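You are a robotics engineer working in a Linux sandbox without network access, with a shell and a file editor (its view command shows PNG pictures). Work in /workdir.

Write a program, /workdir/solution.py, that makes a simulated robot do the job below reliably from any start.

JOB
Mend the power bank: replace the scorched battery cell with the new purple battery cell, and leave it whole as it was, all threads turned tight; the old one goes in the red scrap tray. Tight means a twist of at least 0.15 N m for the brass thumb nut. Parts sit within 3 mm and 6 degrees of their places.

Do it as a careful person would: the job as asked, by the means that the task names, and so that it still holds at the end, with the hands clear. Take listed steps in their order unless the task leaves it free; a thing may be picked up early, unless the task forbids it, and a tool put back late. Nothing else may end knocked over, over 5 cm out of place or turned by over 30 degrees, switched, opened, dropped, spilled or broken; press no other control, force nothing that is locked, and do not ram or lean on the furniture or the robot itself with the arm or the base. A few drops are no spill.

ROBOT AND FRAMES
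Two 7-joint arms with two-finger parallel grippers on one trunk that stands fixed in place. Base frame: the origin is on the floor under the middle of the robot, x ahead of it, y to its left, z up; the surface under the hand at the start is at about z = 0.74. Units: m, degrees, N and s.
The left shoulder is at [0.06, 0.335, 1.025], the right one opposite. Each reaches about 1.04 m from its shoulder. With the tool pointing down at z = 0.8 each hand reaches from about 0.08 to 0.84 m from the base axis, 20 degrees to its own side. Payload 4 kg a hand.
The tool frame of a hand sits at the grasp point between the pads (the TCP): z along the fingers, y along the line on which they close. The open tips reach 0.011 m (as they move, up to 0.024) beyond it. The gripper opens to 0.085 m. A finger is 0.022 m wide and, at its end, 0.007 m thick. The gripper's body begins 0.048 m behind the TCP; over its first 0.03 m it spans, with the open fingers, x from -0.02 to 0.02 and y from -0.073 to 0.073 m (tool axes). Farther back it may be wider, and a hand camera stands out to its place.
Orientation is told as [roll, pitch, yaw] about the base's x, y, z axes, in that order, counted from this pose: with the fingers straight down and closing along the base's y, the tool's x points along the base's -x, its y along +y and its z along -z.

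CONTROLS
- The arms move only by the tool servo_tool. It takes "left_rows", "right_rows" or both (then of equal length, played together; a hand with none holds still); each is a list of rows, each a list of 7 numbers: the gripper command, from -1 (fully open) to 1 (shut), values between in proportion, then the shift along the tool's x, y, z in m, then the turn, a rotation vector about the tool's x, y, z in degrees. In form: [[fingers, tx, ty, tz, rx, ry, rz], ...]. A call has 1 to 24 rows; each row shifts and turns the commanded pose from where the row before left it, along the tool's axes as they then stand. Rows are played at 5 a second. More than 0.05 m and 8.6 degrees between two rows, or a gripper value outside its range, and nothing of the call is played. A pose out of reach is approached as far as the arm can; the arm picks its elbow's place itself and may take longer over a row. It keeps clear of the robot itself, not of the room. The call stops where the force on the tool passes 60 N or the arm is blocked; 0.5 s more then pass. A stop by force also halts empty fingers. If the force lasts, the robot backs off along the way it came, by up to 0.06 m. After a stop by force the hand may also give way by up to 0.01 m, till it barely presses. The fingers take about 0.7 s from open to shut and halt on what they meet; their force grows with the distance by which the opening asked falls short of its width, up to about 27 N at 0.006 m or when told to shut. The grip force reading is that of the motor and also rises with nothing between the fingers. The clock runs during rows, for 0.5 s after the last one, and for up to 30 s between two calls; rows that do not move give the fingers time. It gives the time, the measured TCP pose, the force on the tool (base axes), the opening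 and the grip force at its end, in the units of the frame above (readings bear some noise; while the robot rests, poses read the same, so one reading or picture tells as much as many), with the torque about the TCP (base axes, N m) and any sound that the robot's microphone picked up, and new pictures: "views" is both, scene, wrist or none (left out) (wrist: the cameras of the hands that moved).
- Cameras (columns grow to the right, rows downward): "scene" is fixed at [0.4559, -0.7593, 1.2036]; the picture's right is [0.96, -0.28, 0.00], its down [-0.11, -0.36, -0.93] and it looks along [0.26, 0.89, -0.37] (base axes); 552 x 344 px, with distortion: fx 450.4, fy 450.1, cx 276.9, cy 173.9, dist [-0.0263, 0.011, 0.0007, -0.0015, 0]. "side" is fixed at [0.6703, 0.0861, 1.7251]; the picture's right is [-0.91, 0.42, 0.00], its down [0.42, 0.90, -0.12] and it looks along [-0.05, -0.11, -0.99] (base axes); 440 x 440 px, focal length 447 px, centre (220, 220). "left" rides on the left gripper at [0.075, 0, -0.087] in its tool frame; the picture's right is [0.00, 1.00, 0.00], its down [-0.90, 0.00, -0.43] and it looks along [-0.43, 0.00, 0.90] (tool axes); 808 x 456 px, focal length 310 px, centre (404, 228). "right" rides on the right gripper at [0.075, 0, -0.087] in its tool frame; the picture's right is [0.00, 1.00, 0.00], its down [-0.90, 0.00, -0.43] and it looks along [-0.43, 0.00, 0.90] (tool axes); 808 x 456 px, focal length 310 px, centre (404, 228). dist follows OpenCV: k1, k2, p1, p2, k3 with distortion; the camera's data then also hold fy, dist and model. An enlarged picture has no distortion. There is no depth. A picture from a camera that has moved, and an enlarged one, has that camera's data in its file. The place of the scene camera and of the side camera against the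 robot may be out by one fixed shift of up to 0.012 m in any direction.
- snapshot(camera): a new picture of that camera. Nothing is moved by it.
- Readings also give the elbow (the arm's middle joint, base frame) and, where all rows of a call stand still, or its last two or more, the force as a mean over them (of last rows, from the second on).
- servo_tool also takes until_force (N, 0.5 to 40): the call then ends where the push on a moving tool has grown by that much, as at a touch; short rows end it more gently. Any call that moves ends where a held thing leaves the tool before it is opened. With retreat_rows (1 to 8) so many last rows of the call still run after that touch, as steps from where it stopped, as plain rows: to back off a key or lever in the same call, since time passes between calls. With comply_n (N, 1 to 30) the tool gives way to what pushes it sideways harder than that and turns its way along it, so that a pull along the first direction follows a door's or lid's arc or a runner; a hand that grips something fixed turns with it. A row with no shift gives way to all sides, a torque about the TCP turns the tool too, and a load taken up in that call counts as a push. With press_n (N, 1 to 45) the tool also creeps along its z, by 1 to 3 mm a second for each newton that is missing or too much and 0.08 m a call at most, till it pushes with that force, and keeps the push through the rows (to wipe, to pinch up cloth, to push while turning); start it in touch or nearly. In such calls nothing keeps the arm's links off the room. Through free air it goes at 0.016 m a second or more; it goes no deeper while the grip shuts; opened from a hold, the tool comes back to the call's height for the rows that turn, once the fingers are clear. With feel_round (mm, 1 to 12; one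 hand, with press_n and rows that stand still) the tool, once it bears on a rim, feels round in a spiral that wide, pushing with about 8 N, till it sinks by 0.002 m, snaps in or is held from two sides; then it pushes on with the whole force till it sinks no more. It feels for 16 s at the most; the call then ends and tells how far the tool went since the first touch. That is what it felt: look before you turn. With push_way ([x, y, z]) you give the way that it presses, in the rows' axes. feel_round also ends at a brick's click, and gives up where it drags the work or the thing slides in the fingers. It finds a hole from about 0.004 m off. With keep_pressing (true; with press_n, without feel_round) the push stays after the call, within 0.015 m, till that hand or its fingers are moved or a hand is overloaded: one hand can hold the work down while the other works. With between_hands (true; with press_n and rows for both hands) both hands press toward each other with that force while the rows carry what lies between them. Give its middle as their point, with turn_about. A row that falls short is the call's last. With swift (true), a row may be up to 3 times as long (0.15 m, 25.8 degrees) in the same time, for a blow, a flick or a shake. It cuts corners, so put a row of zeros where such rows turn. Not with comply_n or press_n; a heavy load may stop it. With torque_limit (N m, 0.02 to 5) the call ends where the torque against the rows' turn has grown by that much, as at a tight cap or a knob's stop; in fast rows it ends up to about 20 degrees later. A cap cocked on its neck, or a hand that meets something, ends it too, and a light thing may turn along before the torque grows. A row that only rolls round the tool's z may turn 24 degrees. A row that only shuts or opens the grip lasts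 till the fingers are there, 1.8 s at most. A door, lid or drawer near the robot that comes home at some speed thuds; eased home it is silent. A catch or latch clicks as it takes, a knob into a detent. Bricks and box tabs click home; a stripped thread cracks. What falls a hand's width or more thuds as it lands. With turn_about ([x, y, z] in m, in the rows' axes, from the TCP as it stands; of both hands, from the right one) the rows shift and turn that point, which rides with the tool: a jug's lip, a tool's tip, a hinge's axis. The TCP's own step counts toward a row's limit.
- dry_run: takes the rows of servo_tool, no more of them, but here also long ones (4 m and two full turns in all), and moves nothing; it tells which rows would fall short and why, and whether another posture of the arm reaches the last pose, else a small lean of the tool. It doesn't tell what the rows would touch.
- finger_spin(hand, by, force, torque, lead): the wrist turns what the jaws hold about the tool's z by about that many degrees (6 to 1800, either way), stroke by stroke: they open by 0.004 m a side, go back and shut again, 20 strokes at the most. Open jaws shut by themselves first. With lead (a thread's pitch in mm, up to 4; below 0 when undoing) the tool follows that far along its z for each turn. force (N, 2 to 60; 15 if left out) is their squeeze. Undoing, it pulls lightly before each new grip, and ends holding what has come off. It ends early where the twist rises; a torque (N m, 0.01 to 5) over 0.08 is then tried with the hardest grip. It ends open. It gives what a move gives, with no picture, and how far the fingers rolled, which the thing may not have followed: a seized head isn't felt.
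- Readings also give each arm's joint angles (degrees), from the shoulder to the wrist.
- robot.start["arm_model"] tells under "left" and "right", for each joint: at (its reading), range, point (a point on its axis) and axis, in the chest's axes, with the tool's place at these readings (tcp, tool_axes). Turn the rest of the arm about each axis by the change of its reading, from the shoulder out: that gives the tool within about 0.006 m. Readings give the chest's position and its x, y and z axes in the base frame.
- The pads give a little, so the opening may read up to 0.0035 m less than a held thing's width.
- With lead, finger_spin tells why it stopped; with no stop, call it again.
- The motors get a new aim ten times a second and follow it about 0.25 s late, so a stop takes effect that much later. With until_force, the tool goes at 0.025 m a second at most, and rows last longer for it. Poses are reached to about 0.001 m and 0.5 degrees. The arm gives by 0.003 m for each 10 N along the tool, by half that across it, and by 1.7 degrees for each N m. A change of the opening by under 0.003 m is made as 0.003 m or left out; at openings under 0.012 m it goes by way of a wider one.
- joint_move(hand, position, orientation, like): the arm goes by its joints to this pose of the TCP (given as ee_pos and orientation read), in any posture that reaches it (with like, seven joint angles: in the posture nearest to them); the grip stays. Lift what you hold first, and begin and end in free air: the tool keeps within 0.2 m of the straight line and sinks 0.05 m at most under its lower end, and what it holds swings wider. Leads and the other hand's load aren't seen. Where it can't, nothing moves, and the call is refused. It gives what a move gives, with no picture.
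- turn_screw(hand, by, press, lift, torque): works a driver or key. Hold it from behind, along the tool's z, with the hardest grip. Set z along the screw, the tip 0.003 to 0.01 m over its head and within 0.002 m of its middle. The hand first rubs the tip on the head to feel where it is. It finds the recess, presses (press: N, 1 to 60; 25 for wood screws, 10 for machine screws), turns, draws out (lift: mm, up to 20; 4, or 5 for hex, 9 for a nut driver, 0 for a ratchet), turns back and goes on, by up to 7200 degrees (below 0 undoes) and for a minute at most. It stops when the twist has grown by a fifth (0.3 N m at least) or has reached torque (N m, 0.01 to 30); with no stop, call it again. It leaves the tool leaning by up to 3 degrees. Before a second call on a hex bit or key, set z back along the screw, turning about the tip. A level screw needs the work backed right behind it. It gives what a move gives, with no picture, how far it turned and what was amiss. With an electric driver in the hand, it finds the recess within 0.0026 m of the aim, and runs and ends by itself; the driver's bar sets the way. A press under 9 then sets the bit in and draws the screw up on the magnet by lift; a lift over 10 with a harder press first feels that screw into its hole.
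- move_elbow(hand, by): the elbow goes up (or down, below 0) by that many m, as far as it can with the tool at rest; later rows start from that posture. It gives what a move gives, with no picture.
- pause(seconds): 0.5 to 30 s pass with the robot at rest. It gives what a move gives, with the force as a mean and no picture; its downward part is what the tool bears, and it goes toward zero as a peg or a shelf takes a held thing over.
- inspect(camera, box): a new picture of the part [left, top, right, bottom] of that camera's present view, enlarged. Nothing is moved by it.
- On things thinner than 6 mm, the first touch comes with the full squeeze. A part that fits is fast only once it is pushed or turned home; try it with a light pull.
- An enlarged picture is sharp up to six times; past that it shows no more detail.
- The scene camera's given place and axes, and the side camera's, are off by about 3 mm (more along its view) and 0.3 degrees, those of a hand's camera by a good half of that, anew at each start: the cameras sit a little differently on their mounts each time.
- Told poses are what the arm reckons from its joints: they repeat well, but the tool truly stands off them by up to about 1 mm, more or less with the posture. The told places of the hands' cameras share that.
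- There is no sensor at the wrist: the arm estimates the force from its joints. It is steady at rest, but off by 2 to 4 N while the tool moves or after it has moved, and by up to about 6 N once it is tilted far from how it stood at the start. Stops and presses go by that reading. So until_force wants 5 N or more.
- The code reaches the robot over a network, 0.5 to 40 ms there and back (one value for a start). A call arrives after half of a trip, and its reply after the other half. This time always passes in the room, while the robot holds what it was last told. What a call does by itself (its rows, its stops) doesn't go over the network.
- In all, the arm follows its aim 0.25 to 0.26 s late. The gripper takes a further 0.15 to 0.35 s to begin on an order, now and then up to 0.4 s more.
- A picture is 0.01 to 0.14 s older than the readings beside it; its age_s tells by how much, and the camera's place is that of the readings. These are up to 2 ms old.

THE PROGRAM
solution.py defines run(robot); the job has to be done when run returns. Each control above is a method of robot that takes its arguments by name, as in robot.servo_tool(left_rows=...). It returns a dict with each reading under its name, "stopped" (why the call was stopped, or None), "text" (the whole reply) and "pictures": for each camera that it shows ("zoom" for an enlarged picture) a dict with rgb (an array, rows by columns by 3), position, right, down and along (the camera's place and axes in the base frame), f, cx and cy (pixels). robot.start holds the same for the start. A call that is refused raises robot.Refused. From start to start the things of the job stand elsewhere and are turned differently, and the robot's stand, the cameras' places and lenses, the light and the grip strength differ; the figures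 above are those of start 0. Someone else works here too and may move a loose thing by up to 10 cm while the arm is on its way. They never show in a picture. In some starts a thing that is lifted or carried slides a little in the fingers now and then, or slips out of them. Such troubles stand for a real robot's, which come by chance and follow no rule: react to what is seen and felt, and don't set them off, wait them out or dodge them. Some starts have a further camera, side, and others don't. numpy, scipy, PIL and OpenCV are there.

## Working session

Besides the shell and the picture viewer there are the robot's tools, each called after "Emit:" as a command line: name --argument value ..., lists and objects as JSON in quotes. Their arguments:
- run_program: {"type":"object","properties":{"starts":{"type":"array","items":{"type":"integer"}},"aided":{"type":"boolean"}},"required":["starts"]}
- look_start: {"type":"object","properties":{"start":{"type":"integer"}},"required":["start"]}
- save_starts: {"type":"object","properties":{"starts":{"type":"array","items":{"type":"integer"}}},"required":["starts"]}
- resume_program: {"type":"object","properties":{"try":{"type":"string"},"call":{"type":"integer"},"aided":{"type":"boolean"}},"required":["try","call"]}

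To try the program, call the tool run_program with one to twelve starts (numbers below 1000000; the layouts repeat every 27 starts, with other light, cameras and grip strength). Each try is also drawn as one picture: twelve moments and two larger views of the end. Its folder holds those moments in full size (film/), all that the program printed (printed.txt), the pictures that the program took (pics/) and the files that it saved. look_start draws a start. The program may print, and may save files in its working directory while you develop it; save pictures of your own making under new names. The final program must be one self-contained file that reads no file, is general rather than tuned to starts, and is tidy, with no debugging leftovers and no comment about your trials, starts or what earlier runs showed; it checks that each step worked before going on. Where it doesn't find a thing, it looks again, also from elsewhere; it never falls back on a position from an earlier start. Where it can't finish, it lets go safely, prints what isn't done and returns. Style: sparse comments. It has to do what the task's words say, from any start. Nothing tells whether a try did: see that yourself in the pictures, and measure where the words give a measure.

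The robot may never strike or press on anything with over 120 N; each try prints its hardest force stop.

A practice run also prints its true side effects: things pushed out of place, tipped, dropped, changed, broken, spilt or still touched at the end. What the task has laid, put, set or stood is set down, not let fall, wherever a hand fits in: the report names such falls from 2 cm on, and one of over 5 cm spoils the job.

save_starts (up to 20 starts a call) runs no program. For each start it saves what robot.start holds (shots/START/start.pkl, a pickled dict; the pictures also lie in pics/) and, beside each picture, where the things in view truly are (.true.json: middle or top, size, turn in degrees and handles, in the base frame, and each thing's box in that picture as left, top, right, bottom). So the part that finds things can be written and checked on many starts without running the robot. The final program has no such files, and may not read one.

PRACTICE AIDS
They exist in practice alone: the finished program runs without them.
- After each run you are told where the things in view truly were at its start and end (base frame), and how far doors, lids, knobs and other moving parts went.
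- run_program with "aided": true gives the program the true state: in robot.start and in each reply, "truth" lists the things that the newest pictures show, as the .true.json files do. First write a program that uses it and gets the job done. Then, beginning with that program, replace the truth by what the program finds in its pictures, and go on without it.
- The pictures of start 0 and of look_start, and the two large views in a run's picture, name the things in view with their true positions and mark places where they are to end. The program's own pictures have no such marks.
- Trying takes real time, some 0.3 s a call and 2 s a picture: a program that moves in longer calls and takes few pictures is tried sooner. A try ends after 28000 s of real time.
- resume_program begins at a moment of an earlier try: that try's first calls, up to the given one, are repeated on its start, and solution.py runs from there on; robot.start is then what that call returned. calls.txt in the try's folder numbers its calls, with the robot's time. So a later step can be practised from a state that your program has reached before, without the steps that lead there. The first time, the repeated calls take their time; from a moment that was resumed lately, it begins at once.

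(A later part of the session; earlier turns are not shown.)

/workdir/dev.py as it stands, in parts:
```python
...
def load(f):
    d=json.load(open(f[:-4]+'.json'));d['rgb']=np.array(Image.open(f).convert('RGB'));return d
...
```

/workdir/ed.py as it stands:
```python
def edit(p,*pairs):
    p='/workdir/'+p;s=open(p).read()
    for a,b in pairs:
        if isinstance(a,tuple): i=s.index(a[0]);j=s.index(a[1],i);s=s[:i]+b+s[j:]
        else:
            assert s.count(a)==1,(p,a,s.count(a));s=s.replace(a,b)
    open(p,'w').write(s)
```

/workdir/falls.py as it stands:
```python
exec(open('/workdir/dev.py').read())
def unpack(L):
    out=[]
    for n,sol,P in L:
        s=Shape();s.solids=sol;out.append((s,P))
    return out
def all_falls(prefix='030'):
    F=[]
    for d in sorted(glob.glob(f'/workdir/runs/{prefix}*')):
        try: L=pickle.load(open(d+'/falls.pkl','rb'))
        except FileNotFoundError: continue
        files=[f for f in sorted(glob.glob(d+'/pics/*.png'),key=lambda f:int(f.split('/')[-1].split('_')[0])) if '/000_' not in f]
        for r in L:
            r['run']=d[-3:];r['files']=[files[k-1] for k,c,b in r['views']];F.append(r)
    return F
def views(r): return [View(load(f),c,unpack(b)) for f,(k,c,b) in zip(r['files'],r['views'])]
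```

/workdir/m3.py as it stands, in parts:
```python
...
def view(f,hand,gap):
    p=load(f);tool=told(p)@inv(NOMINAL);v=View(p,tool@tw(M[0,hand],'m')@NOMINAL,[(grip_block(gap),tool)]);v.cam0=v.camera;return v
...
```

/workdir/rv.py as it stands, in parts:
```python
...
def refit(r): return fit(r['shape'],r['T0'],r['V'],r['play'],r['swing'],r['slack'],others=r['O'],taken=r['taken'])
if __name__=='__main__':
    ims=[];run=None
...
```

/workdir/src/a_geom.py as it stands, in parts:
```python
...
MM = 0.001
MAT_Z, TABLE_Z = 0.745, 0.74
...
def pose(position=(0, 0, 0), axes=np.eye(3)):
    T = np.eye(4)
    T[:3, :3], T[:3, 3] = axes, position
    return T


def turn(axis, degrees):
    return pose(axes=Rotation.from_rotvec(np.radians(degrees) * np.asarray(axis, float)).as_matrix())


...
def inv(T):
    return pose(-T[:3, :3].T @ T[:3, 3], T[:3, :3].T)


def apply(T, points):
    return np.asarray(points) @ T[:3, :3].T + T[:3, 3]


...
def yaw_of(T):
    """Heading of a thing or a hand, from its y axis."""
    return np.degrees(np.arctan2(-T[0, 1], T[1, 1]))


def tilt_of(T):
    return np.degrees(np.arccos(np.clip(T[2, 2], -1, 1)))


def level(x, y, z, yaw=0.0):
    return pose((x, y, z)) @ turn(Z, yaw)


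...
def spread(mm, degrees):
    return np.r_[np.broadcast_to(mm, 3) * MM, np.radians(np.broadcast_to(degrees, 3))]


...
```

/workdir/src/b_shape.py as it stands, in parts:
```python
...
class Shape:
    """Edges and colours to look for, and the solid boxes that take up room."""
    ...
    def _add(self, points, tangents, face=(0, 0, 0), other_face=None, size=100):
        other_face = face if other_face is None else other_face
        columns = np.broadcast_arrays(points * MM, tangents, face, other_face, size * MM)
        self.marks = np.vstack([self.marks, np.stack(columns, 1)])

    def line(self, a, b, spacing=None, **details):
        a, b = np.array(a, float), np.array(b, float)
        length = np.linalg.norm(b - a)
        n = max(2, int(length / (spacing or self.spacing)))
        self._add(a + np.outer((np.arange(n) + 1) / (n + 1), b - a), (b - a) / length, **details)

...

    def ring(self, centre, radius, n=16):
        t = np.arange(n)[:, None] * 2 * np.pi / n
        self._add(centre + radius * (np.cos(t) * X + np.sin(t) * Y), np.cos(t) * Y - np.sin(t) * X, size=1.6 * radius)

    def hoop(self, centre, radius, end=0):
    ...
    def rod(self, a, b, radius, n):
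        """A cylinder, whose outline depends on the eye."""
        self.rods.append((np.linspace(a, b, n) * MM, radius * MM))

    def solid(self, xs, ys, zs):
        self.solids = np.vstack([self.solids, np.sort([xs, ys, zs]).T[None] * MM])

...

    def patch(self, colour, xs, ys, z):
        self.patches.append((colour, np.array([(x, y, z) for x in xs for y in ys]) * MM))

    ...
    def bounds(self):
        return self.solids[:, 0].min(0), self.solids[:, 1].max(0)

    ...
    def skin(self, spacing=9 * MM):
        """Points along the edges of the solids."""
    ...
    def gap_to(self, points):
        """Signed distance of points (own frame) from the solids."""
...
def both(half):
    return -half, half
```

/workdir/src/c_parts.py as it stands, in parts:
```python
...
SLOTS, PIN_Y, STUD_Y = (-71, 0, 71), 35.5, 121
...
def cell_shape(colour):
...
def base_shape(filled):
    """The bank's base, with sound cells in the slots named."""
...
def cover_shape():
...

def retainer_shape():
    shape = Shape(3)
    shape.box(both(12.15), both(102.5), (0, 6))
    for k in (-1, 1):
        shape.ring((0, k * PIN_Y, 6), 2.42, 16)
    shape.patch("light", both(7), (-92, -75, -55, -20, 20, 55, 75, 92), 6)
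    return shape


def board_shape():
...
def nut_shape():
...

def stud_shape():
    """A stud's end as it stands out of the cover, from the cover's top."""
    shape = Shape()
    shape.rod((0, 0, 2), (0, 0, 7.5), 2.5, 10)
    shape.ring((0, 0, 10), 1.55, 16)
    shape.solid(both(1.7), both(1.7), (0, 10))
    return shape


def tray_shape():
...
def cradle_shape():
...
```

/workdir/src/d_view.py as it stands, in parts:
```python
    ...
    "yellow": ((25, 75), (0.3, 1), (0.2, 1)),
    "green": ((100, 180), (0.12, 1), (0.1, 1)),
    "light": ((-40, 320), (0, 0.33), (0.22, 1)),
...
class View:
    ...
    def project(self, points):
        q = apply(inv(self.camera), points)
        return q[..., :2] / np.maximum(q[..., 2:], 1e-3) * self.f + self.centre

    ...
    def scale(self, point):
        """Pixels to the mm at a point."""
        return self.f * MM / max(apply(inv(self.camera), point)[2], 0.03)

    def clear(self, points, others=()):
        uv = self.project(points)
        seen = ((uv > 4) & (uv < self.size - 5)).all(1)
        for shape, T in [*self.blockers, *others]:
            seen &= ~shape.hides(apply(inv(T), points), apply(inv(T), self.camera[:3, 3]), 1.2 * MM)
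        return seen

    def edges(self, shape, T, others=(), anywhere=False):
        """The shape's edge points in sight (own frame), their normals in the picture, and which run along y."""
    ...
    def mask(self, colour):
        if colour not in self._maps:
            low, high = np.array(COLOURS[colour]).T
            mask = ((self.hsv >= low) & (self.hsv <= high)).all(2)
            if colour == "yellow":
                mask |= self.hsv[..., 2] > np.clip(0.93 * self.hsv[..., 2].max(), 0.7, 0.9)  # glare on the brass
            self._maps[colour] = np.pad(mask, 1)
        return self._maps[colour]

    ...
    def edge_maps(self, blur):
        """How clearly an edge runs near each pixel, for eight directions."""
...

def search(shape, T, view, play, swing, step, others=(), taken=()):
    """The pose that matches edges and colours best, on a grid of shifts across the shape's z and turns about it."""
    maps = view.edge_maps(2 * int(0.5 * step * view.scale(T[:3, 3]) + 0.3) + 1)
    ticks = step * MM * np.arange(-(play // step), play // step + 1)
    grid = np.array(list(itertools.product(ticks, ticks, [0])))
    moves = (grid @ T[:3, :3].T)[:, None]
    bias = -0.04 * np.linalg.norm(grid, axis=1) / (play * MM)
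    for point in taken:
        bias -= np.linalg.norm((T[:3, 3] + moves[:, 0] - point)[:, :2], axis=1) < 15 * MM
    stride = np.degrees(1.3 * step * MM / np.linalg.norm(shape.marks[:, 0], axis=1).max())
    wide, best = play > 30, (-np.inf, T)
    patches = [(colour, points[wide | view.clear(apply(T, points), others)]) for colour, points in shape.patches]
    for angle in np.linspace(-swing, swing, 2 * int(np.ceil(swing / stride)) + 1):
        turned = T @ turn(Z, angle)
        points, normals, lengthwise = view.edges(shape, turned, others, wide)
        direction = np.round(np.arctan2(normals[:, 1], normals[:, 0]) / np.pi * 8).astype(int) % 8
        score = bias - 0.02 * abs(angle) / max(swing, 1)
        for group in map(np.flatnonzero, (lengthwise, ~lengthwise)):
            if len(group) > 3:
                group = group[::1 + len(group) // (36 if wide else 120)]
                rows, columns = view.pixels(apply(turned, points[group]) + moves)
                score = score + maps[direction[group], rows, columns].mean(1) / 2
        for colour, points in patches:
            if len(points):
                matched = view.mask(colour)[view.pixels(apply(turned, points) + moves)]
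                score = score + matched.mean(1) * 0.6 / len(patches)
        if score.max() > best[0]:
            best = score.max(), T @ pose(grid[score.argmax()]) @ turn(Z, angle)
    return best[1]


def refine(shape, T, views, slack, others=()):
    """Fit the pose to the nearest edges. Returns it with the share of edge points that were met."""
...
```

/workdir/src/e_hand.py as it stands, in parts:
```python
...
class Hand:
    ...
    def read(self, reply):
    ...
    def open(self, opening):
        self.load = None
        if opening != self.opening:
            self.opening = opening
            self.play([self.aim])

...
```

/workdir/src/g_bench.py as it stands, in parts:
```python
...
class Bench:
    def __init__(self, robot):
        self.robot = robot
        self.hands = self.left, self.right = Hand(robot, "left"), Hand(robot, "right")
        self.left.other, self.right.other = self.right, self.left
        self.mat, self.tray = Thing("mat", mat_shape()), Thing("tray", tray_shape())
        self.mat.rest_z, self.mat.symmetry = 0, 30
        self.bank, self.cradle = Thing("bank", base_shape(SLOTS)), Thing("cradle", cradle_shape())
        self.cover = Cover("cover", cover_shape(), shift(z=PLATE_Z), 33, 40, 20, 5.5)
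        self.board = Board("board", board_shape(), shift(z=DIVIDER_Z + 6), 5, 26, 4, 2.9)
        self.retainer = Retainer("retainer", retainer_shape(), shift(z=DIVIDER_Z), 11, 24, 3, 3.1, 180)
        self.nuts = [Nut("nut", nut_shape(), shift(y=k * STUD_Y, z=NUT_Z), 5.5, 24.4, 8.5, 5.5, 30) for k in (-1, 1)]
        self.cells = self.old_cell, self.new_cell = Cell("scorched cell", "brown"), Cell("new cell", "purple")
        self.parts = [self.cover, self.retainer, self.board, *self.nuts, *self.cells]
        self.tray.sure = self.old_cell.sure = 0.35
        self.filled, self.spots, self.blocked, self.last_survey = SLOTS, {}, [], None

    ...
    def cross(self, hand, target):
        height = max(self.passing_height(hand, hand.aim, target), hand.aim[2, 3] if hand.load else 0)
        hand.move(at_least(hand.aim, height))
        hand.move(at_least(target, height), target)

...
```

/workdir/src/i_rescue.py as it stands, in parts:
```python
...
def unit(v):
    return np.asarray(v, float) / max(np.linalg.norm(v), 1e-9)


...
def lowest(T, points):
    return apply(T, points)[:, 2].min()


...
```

View /tmp/m.png

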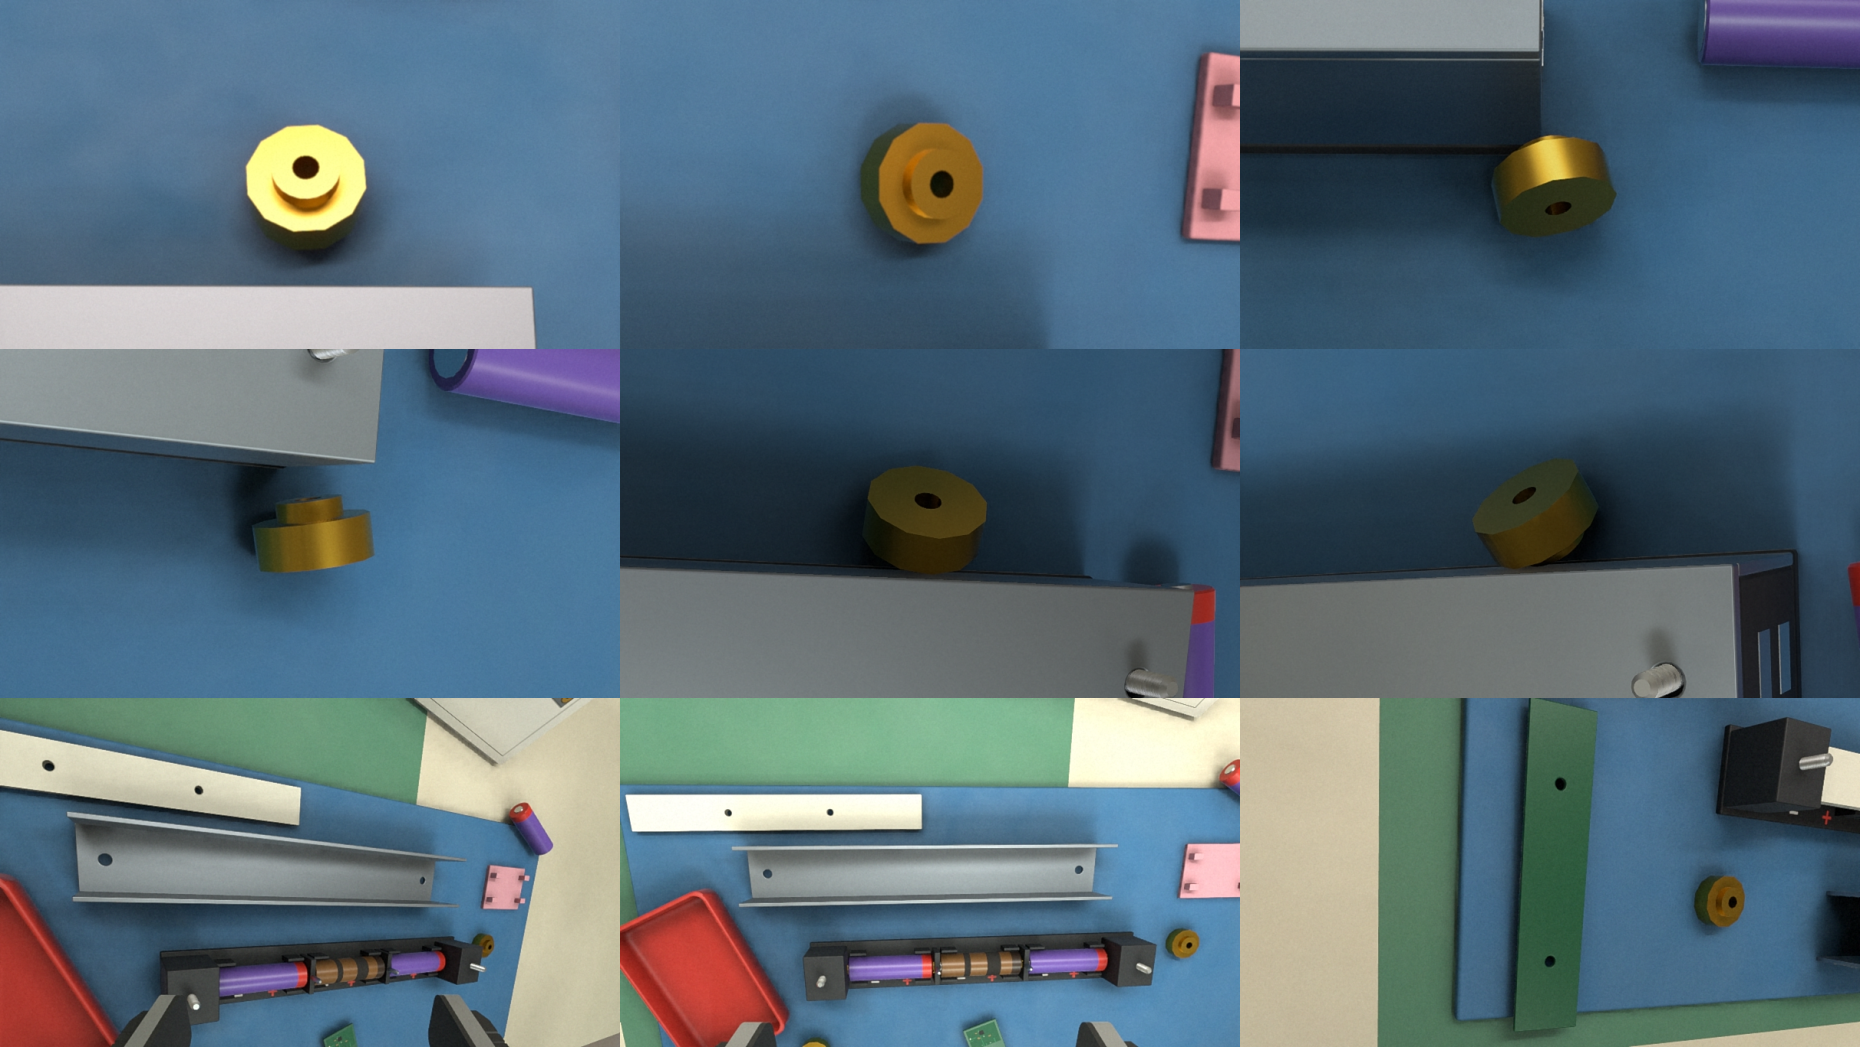

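```bash
cd /workdir && cat > /tmp/e.py <<'E'
from ed import edit
edit('src/b_shape.py',
('''    def patch(self, colour, xs, ys, z):''','''    def prism(self, section, ys):
        """All edges of a body along y; section lists its corners (x, z) anticlockwise."""
        corners = np.insert(np.array(section, float), 1, 0, axis=1)
        faces = np.cross(Y, np.roll(corners, -1, 0) - corners)
        for i, corner in enumerate(corners):
            self.line(corner + ys[0] * Y, corner + ys[1] * Y, face=faces[i], other_face=faces[i - 1])
            for y, end in zip(ys, (-Y, Y)):
                self.line(corner + y * Y, corners[i - 1] + y * Y, face=faces[i - 1], other_face=end)

    def cuboid(self, xs, ys, zs):
        self.solid(xs, ys, zs)
        self.prism([(xs[0], zs[0]), (xs[1], zs[0]), (xs[1], zs[1]), (xs[0], zs[1])], ys)

    def drum(self, radius, zs, n):
        """All edges of an upright cylinder."""
        t = np.arange(n)[:, None] * 2 * np.pi / n
        out = np.cos(t) * X + np.sin(t) * Y
        for z, end in zip(zs, (-Z, Z)):
            self._add(z * Z + radius * out, np.cross(Z, out), out, end)
        self.rod((zs[0] + 1) * Z, (zs[1] - 1) * Z, radius, n // 8)

    def bore(self, y, radius, zs):
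        for z, end in zip(zs, (-Z, Z)):
            self.ring((0, y, z), radius, 12, face=end)

    def patch(self, colour, xs, ys, z):'''),
('''    def ring(self, centre, radius, n=16):
        t = np.arange(n)[:, None] * 2 * np.pi / n
        self._add(centre + radius * (np.cos(t) * X + np.sin(t) * Y), np.cos(t) * Y - np.sin(t) * X, size=1.6 * radius)
''','''    def ring(self, centre, radius, n=16, face=(0, 0, 0)):
        t = np.arange(n)[:, None] * 2 * np.pi / n
        out = np.cos(t) * X + np.sin(t) * Y
        self._add(centre + radius * out, np.cross(Z, out), face, size=1.6 * radius)
'''))
edit('src/c_parts.py',
('''def stud_shape():''','''def all_round_shapes():
    """Cover, retainer, board and nut with the edges that show however they lie."""
    cover, retainer, board, nut = Shape(4), Shape(3), Shape(3), Shape()
    cover.prism([(20, 0), (20, 35), (-20, 35), (-20, 0), (-18, 0), (-18, 33), (18, 33), (18, 0)], both(134))
    cover.solid(both(20), both(134), (33, 35))
    cover.patch("light", both(8), (-20, -55, -90, 105), 34)
    retainer.cuboid(both(12.1), both(102.5), (0, 6))
    retainer.patch("light", both(6), (-92, -75, -55, -20, 20, 55, 75, 92), 3)
    board.cuboid(both(15.1), both(65), (0, 1.6))
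    board.cuboid(both(13), both(13), (1.6, 6.6))
    board.cuboid(both(10.4), (-62.2, -47.9), (1.6, 5.85))
    board.patch("green", both(9), (-42, -25, 25, 40, 58), 0.8)
    for k in (-1, 1):
        cover.solid((k * 18, k * 20), both(134), (0, 35))
        cover.bore(k * STUD_Y, 3.25, (33, 35))
        retainer.bore(k * PIN_Y, 2.42, (0, 6))
        board.bore(k * PIN_Y, 2.45, (0, 1.6))
    nut.drum(12.4, (4.1, 13), 40)
    nut.drum(7, (0, 4.1), 24)
    nut.bore(0, 2.74, (0, 13))
    nut.solids = nut_shape().solids
    nut.patch("brass", (-7, 0, 7), both(5), 8.5)
    return cover, retainer, board, nut


def stud_shape():'''))
edit('src/d_view.py',
('''    "green": (''','''    "brass": ((25, 85), (0.35, 1), (0.1, 1)),
    "green": ('''),
('''            if colour == "yellow":''','''            if colour in ("yellow", "brass"):'''),
('''def search(shape, T, view, play, swing, step, others=(), taken=()):
    """The pose that matches edges and colours best, on a grid of shifts across the shape's z and turns about it."""
''','''def directions(normals):
    return np.round(np.arctan2(normals[:, 1], normals[:, 0]) / np.pi * 8).astype(int) % 8


def search(shape, T, view, play, swing, step, others=(), taken=(), lie=np.eye(4)):
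    """The pose that matches edges and colours best, on a grid of shifts across T's z and turns about it."""
'''),
('''        bias -= np.linalg.norm((T[:3, 3] + moves[:, 0] - point)[:, :2], axis=1) < 15 * MM
''','''        apart = np.linalg.norm(view.project(T[:3, 3] + moves[:, 0]) - view.project(point), axis=1)
        bias -= apart < 15 * view.scale(point)
'''),
('''        turned = T @ turn(Z, angle)
''','''        turned = T @ turn(Z, angle) @ lie
'''),
('''        direction = np.round(np.arctan2(normals[:, 1], normals[:, 0]) / np.pi * 8).astype(int) % 8
''','''        direction = directions(normals)
'''),
('''T @ pose(grid[score.argmax()]) @ turn(Z, angle)
    return best[1]
''','''T @ pose(grid[score.argmax()]) @ turn(Z, angle) @ lie
    return best[1]
'''))
E
python /tmp/e.py
cat > loc.py <<'E'
def agreement(shape, poses, view, step):
    """How well each of many poses, all close to the first, matches a view's edges and colours."""
    def pixels(points):
        return view.pixels(points @ poses[:, :3, :3].transpose(0, 2, 1) + poses[:, None, :3, 3])

    maps = view.edge_maps(2 * int(0.5 * step * view.scale(poses[0, :3, 3]) + 0.3) + 1)
    points, normals, lengthwise = view.edges(shape, poses[0], anywhere=True)
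    seen, score = view.clear(apply(poses[0], points)), 0
    for group in map(np.flatnonzero, (lengthwise, ~lengthwise)):
        group = group[::1 + len(group) // 50]
        score += np.where(seen[group], maps[(directions(normals[group]), *pixels(points[group]))], 0.3).mean(1) / 2
    for colour, points in shape.patches:
        seen = view.clear(apply(poses[0], points))
        score += np.where(seen, view.mask(colour)[pixels(points)], 0.6).mean(1) * 0.4 / len(shape.patches)
    return score / 1.4


def climb(shape, T, views):
    """Better a rough pose in all six freedoms by random steps. Returns it with its agreement."""
    random, (low, high) = np.random.default_rng(0), shape.bounds()
    x, y, z = np.maximum((high - low) / 2, 10 * MM)
    middle, levers = pose((low + high) / 2), np.array([max(y, z), max(x, z), max(x, y)])
    for step in (5, 5, 4, 4, 3, 3, 2, 2, 1.5, 1.5, 1, 1, 0.7):
        steps = random.normal(0, step * MM, (1200, 7)) * random.uniform(0, 1, (1200, 7))
        steps[0] = 0
        centred, poses = T @ middle, np.tile(np.eye(4), (len(steps), 1, 1))
        sight = centred[:3, :3].T @ unit(centred[:3, 3] - views[0].camera[:3, 3])
        poses[:, :3, 3] = steps[:, :3] + 4 * steps[:, 6:] * sight
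        poses[:, :3, :3] = Rotation.from_rotvec(steps[:, 3:6] / levers * (2, 1.2, 1)).as_matrix()
        poses = centred @ poses @ inv(middle)
        scores = np.mean([agreement(shape, poses, view, step) for view in views], 0)
        T = poses[scores.argmax()]
    return T, scores.max()
E
cat > tl.py <<'E'
exec(open('/workdir/falls.py').read()); exec(open('/workdir/loc.py').read())
import time, multiprocessing as mp
cv2.setNumThreads(1)
F=all_falls()
WH=dict(zip(('cover','retainer','board','nut'),all_round_shapes()))
SH=dict(cover=cover_shape(),retainer=retainer_shape(),board=board_shape(),nut=nut_shape(),bank=base_shape(SLOTS),tray=tray_shape(),cradle=cradle_shape())
SH['new cell']=SH['scorched cell']=cell_shape('purple')
def setup(i,use=(0,2,3,5)):
    r=F[i];V=views(r);V=[V[k] for k in use]
    things=[(SH[n],P) for n,P,s in r['things']]
    for v in V: v.blockers+=things
    return r,V,things
def one(i):
    r,V,things=setup(i);shape=WH[r['name']];t0=time.time()
    low,high=shape.bounds();mid=(low+high)/2
    taken=[apply(P,(0,0,.008)) for n,P,s in r['things'] if n=='nut'==r['name']]
    slip=r['slip'] if r['mode']!='over' else level(*(np.array(r['truth']['centre'])+(.03,-.04,0)),r['truth']['yaw']+100)
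    out=[]
    for roll in range(0,360,45):
        lie=turn(Y,roll)@pose(-mid)
        for h in (0,.03):
            T=level(*slip[:2,3],MAT_Z+h-lowest(lie,shape.skin()),yaw_of(slip))
            T=search(shape,T,V[0],110,90,3 if r['name']=='nut' else 4,taken=taken,lie=lie)
            first=agreement(shape,T[None],V[0],3)[0]
            T1,s=climb(shape,T,V)
            out.append((s,T1,first,T,roll,h))
    return out,time.time()-t0
def report(i,out):
    r=F[i];t=r['truth'];shape=WH[r['name']];mid=sum(shape.bounds())/2
    out=sorted(out,key=lambda o:-o[0]);f=lambda T:f"e{np.linalg.norm(apply(T,mid)-t['centre'])*1000:.0f} t{tilt_of(T):.0f}"
    b=max(out,key=lambda o:o[2])
    print(i,r['name'],'true tilt',t.get('tilt'),'|',' | '.join(f"{o[0]:.2f} {f(o[1])}" for o in out[:5]),'|| first',f"{b[2]:.2f}",f(b[3]))
if __name__=='__main__':
    ids=[int(a) for a in sys.argv[1:]] or [i for i,r in enumerate(F) if r['truth']]
    with mp.Pool(mp.cpu_count()) as p: R=p.map(one,ids)
    pickle.dump(dict(zip(ids,R)),open('/tmp/R.pkl','wb'))
    for i,(out,dt) in zip(ids,R): report(i,out)
    print(np.round([dt for _,dt in R]))
E
nproc; export OMP_NUM_THREADS=1 OPENBLAS_NUM_THREADS=1; time python tl.py
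```

```text
2
0 nut true tilt 0 | 0.93 e0 t1 | 0.93 e0 t1 | 0.93 e0 t0 | 0.93 e0 t1 | 0.93 e0 t1 || first 0.82 e7 t45
1 nut true tilt 0 | 0.87 e1 t0 | 0.87 e1 t2 | 0.87 e1 t1 | 0.87 e1 t1 | 0.87 e1 t2 || first 0.69 e11 t45
2 cover true tilt 0 | 0.79 e1 t1 | 0.79 e1 t0 | 0.79 e1 t0 | 0.79 e1 t0 | 0.79 e1 t1 || first 0.79 e1 t0
3 nut true tilt 180 | 0.86 e4 t1 | 0.86 e4 t4 | 0.85 e4 t2 | 0.84 e4 t1 | 0.84 e4 t1 || first 0.94 e3 t0
4 nut true tilt 180 | 0.86 e3 t2 | 0.86 e3 t1 | 0.86 e3 t1 | 0.86 e4 t1 | 0.85 e3 t1 || first 0.93 e2 t0
5 board true tilt 180 | 0.86 e1 t179 | 0.85 e1 t179 | 0.85 e1 t180 | 0.85 e1 t179 | 0.85 e1 t180 || first 0.83 e31 t180
6 retainer true tilt 0 | 0.89 e2 t1 | 0.89 e2 t1 | 0.89 e2 t179 | 0.89 e2 t2 | 0.89 e2 t180 || first 0.87 e2 t180
7 cover true tilt 170 | 0.84 e1 t170 | 0.84 e2 t171 | 0.84 e2 t171 | 0.68 e32 t9 | 0.67 e32 t9 || first 0.83 e9 t90
8 nut true tilt 180 | 0.88 e3 t2 | 0.88 e3 t2 | 0.87 e3 t1 | 0.87 e3 t1 | 0.87 e3 t0 || first 0.95 e1 t0
9 nut true tilt 180 | 0.81 e3 t2 | 0.81 e3 t2 | 0.80 e3 t3 | 0.79 e1 t180 | 0.79 e3 t3 || first 0.95 e1 t0
10 retainer true tilt 177 | 0.96 e1 t3 | 0.96 e1 t178 | 0.96 e1 t3 | 0.96 e1 t4 | 0.96 e1 t176 || first 0.88 e3 t180
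11 nut true tilt 90 | 0.80 e1 t90 | 0.80 e1 t90 | 0.80 e1 t91 | 0.78 e2 t89 | 0.78 e1 t90 || first 0.78 e3 t45
12 nut true tilt 180 | 0.88 e3 t1 | 0.88 e3 t0 | 0.88 e3 t1 | 0.87 e3 t2 | 0.87 e4 t0 || first 0.94 e2 t0
13 board true tilt 180 | 0.93 e1 t179 | 0.93 e1 t179 | 0.93 e1 t177 | 0.92 e1 t177 | 0.92 e1 t180 || first 0.88 e2 t180
14 retainer true tilt 10 | 0.93 e1 t169 | 0.93 e1 t169 | 0.92 e1 t11 | 0.92 e1 t11 | 0.92 e1 t10 || first 0.71 e77 t90
15 cover true tilt 0 | 0.93 e1 t1 | 0.93 e1 t0 | 0.92 e1 t1 | 0.92 e1 t0 | 0.92 e1 t1 || first 0.95 e1 t0
16 nut true tilt 56 | 0.69 e2 t55 | 0.69 e2 t56 | 0.68 e2 t56 | 0.68 e2 t56 | 0.68 e2 t55 || first 0.80 e6 t0
17 nut true tilt 0 | 0.83 e1 t1 | 0.83 e1 t1 | 0.82 e1 t2 | 0.82 e1 t1 | 0.82 e1 t2 || first 0.91 e31 t0
18 retainer true tilt 180 | 0.89 e1 t179 | 0.89 e1 t179 | 0.89 e1 t1 | 0.89 e1 t0 | 0.88 e1 t177 || first 0.86 e4 t180
19 nut true tilt 0 | 0.91 e1 t1 | 0.91 e1 t1 | 0.91 e1 t1 | 0.91 e1 t2 | 0.90 e1 t1 || first 0.78 e9 t0
20 nut true tilt 0 | 0.83 e2 t2 | 0.83 e2 t3 | 0.82 e2 t3 | 0.82 e2 t1 | 0.82 e2 t2 || first 0.96 e2 t0
21 nut true tilt 0 | 0.92 e1 t2 | 0.92 e1 t1 | 0.91 e1 t1 | 0.91 e1 t1 | 0.91 e1 t0 || first 0.95 e1 t0
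22 nut true tilt 90 | 0.73 e1 t90 | 0.73 e1 t90 | 0.72 e1 t89 | 0.70 e1 t91 | 0.69 e4 t91 || first 0.78 e2 t45
23 nut true tilt 23 | 0.91 e1 t25 | 0.91 e1 t24 | 0.90 e1 t24 | 0.90 e1 t23 | 0.90 e1 t23 || first 0.80 e12 t0
24 nut true tilt 0 | 0.90 e1 t1 | 0.89 e1 t2 | 0.89 e1 t1 | 0.89 e1 t1 | 0.89 e1 t1 || first 0.69 e11 t45
26 nut true tilt 0 | 0.93 e2 t2 | 0.93 e2 t1 | 0.92 e2 t1 | 0.92 e2 t1 | 0.92 e2 t0 || first 0.81 e6 t45
27 cover true tilt 0 | 0.83 e1 t0 | 0.82 e1 t1 | 0.82 e1 t0 | 0.82 e1 t0 | 0.82 e1 t1 || first 0.86 e33 t90
28 nut true tilt 0 | 0.88 e1 t1 | 0.88 e1 t1 | 0.88 e2 t1 | 0.88 e2 t2 | 0.87 e1 t1 || first 0.79 e9 t0
29 nut true tilt 0 | 0.85 e1 t2 | 0.84 e2 t2 | 0.84 e2 t1 | 0.84 e2 t1 | 0.84 e2 t1 || first 0.91 e3 t0
30 nut true tilt 90 | 0.74 e2 t91 | 0.73 e2 t90 | 0.73 e2 t91 | 0.73 e2 t90 | 0.72 e2 t91 || first 0.73 e3 t45
31 board true tilt 0 | 0.71 e6 t179 | 0.70 e2 t1 | 0.70 e6 t179 | 0.69 e2 t2 | 0.68 e2 t2 || first 0.93 e2 t0
32 cover true tilt 0 | 0.89 e2 t1 | 0.89 e2 t1 | 0.89 e2 t1 | 0.89 e2 t1 | 0.88 e2 t2 || first 0.95 e2 t0
33 nut true tilt 21 | 0.92 e1 t23 | 0.91 e1 t22 | 0.91 e1 t22 | 0.91 e1 t23 | 0.91 e1 t23 || first 0.77 e7 t45
34 nut true tilt 0 | 0.91 e1 t1 | 0.91 e1 t2 | 0.91 e1 t1 | 0.91 e1 t1 | 0.90 e1 t1 || first 0.95 e1 t0
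35 retainer true tilt 180 | 0.94 e0 t178 | 0.94 e1 t178 | 0.93 e1 t180 | 0.93 e0 t179 | 0.93 e0 t0 || first 0.90 e2 t180
36 cover true tilt 180 | 0.87 e1 t179 | 0.87 e1 t180 | 0.80 e31 t3 | 0.80 e31 t1 | 0.72 e19 t89 || first 0.92 e2 t180
[16. 15. 27. 17. 15. 18. 22. 27. 16. 15. 23. 15. 16. 19. 23. 27. 15. 15. 22. 16. 16. 16. 15. 16. 16. 15. 26. 15. 16. 16. 19. 28. 16. 16. 22. 28.]
real	6m8.659s
user	10m55.295s
sys	0m7.641s
```

```bash
cd /workdir && cat > /tmp/b.py <<'E'
__name__='x'
exec(open('/workdir/tl.py').read())
R=pickle.load(open('/tmp/R.pkl','rb'))
for i,(out,dt) in R.items():
    r,V,things=setup(i);shape=WH[r['name']];skin=shape.skin();t=r['truth'];mid=sum(shape.bounds())/2
    rows=[]
    for s,T,*_ in out:
        p=apply(T,skin);gap=min(p[:,2].min()-MAT_Z,*(S.gap_to(apply(inv(P),p)).min() for S,P in things))/MM
        T2,met=refine(shape,T,V,spread(2,4))
        rows.append((s,gap,met,np.linalg.norm(apply(T,mid)-t['centre'])*1000,tilt_of(T)))
    good=[x for x in rows if abs(x[4]-t['tilt'])<12 and x[3]<4 or r['name']=='retainer' and x[3]<4]
    bad=[x for x in rows if x not in good]
    f=lambda L:' '.join('[%.2f g%.1f m%.2f e%.0f t%.0f]'%x for x in sorted(L,key=lambda x:-x[0]+.04*max(0,-x[1]-1))[:2])
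    print(i,r['name'][:3],t['tilt'],len(good),f(good),' BAD',f(bad))
E
python /tmp/b.py
```

```text
0 nut 0 6 [0.93 g-0.9 m0.79 e0 t1] [0.93 g-0.9 m0.79 e0 t1]  BAD [0.71 g2.8 m0.48 e4 t179] [0.71 g2.6 m0.48 e4 t177]
1 nut 0 6 [0.87 g2.6 m0.72 e1 t0] [0.87 g2.3 m0.65 e1 t2]  BAD [0.66 g2.0 m0.42 e4 t180] [0.66 g2.7 m0.41 e4 t179]
2 cov 0 6 [0.79 g-1.2 m0.55 e1 t0] [0.79 g-1.5 m0.55 e1 t1]  BAD [0.60 g-0.3 m0.10 e1 t180] [0.59 g-0.7 m0.15 e1 t178]
3 nut 180 7 [0.84 g-0.4 m0.63 e2 t179] [0.83 g-0.2 m0.55 e2 t179]  BAD [0.86 g-4.0 m0.61 e4 t4] [0.86 g-4.1 m0.66 e4 t1]
4 nut 180 7 [0.83 g-0.3 m0.78 e1 t179] [0.83 g-0.5 m0.79 e1 t178]  BAD [0.86 g-3.8 m0.81 e3 t1] [0.86 g-3.9 m0.81 e3 t1]
5 boa 180 5 [0.86 g-0.9 m0.73 e1 t179] [0.85 g-0.9 m0.73 e1 t179]  BAD [0.70 g2.8 m0.31 e4 t2] [0.69 g3.8 m0.31 e5 t2]
6 ret 0 9 [0.89 g-1.4 m0.63 e2 t1] [0.89 g-1.2 m0.63 e2 t180]  BAD [0.63 g-3.8 m0.32 e6 t5] [0.43 g-10.7 m0.09 e44 t91]
7 cov 170 3 [0.84 g0.3 m0.58 e1 t170] [0.84 g-0.4 m0.59 e2 t171]  BAD [0.63 g0.4 m0.22 e9 t88] [0.63 g-10.8 m0.27 e3 t89]
8 nut 180 6 [0.86 g0.1 m0.79 e1 t179] [0.86 g-0.0 m0.79 e1 t179]  BAD [0.88 g-3.7 m0.76 e3 t2] [0.87 g-3.7 m0.76 e3 t1]
9 nut 180 6 [0.79 g0.3 m0.85 e1 t180] [0.78 g-0.2 m0.85 e1 t178]  BAD [0.81 g-3.4 m0.77 e3 t2] [0.81 g-3.6 m0.81 e3 t2]
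10 ret 177 14 [0.96 g-0.9 m0.73 e1 t3] [0.96 g-1.0 m0.73 e1 t178]  BAD [0.66 g-17.4 m0.18 e13 t63] [0.62 g-18.0 m0.21 e13 t65]
11 nut 90 5 [0.80 g-0.2 m0.61 e1 t90] [0.80 g-0.8 m0.61 e1 t90]  BAD [0.69 g-0.4 m0.45 e6 t90] [0.68 g-0.2 m0.39 e6 t90]
12 nut 180 7 [0.87 g-0.4 m0.80 e1 t179] [0.87 g-0.2 m0.79 e1 t179]  BAD [0.87 g-3.4 m0.70 e3 t0] [0.88 g-3.6 m0.71 e3 t1]
13 boa 180 6 [0.93 g-1.1 m0.84 e1 t179] [0.92 g-1.0 m0.84 e1 t180]  BAD [0.73 g3.0 m0.40 e4 t3] [0.73 g3.7 m0.40 e5 t2]
14 ret 10 10 [0.93 g-1.1 m0.89 e1 t169] [0.93 g-1.1 m0.89 e1 t169]  BAD [0.39 g-9.3 m0.00 e77 t84] [0.41 g-10.1 m0.11 e65 t108]
15 cov 0 6 [0.93 g-1.0 m0.93 e1 t0] [0.92 g-0.9 m0.95 e1 t1]  BAD [0.63 g27.5 m0.32 e33 t178] [0.60 g-0.1 m0.21 e2 t179]
16 nut 56 7 [0.69 g-0.0 m0.66 e2 t55] [0.69 g0.2 m0.60 e2 t56]  BAD [0.58 g-0.4 m0.43 e5 t121] [0.58 g-2.3 m0.35 e4 t15]
17 nut 0 9 [0.83 g-1.7 m0.80 e1 t1] [0.83 g-1.6 m0.76 e1 t1]  BAD [0.63 g-1.7 m0.38 e4 t177] [0.63 g-1.7 m0.35 e5 t176]
18 ret 180 9 [0.89 g-0.6 m0.82 e1 t179] [0.89 g-0.5 m0.83 e1 t0]  BAD [0.39 g-5.0 m0.00 e126 t0] [0.39 g-5.0 m0.00 e126 t180]
19 nut 0 5 [0.91 g-0.6 m0.68 e1 t1] [0.91 g-0.7 m0.71 e1 t1]  BAD [0.70 g3.2 m0.40 e4 t179] [0.70 g3.3 m0.39 e4 t179]
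20 nut 0 8 [0.83 g0.2 m0.91 e2 t2] [0.83 g0.2 m0.90 e2 t3]  BAD [0.65 g2.9 m0.53 e5 t177] [0.65 g2.8 m0.53 e5 t179]
21 nut 0 8 [0.92 g-0.4 m0.80 e1 t2] [0.92 g-0.2 m0.77 e1 t1]  BAD [0.71 g3.5 m0.43 e5 t177] [0.71 g3.2 m0.49 e4 t178]
22 nut 90 7 [0.73 g-0.0 m0.62 e1 t90] [0.73 g-0.1 m0.61 e1 t90]  BAD [0.59 g1.1 m0.29 e1 t168] [0.58 g0.6 m0.33 e3 t31]
23 nut 23 8 [0.91 g0.0 m0.81 e1 t25] [0.91 g-0.2 m0.79 e1 t24]  BAD [0.72 g1.4 m0.50 e5 t157] [0.72 g0.8 m0.51 e5 t158]
24 nut 0 6 [0.90 g2.8 m0.88 e1 t1] [0.89 g2.5 m0.88 e1 t2]  BAD [0.70 g2.5 m0.52 e5 t179] [0.69 g2.8 m0.52 e5 t179]
26 nut 0 9 [0.93 g0.9 m0.66 e2 t2] [0.93 g1.0 m0.65 e2 t1]  BAD [0.71 g4.4 m0.39 e5 t178] [0.71 g4.5 m0.40 e5 t178]
27 cov 0 5 [0.83 g4.2 m0.56 e1 t0] [0.82 g3.6 m0.56 e1 t1]  BAD [0.69 g-1.1 m0.43 e5 t92] [0.69 g-2.0 m0.50 e5 t92]
28 nut 0 9 [0.88 g0.3 m0.66 e1 t1] [0.88 g0.3 m0.66 e1 t1]  BAD [0.68 g3.9 m0.40 e5 t178] [0.68 g3.8 m0.40 e5 t178]
29 nut 0 8 [0.85 g-0.2 m0.62 e1 t2] [0.84 g-0.2 m0.57 e2 t2]  BAD [0.68 g1.5 m0.44 e5 t179] [0.67 g1.5 m0.44 e5 t179]
30 nut 90 8 [0.74 g0.4 m0.52 e2 t91] [0.73 g0.1 m0.50 e2 t90]  BAD [0.66 g-0.3 m0.37 e5 t88] [0.66 g-0.1 m0.38 e4 t88]
31 boa 0 6 [0.70 g-1.5 m0.55 e2 t1] [0.68 g-0.8 m0.55 e2 t2]  BAD [0.71 g-1.3 m0.69 e6 t179] [0.70 g-1.7 m0.69 e6 t179]
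32 cov 0 5 [0.89 g-1.1 m0.67 e2 t1] [0.89 g-1.4 m0.75 e2 t1]  BAD [0.65 g13.3 m0.20 e35 t90] [0.65 g13.4 m0.20 e35 t90]
33 nut 21 8 [0.92 g-0.7 m0.83 e1 t23] [0.91 g-0.3 m0.82 e1 t22]  BAD [0.73 g0.9 m0.45 e4 t156] [0.73 g1.2 m0.49 e4 t156]
34 nut 0 10 [0.91 g0.0 m0.79 e1 t1] [0.91 g-0.4 m0.82 e1 t2]  BAD [0.71 g3.4 m0.49 e5 t177] [0.71 g3.2 m0.51 e5 t176]
35 ret 180 8 [0.94 g-0.5 m0.72 e0 t178] [0.94 g-0.6 m0.72 e1 t178]  BAD [0.62 g-5.6 m0.29 e113 t86] [0.63 g-12.4 m0.45 e104 t87]
36 cov 180 2 [0.87 g-0.1 m0.63 e1 t179] [0.87 g-0.2 m0.63 e1 t180]  BAD [0.72 g13.6 m0.32 e19 t89] [0.70 g8.3 m0.40 e23 t90]
```

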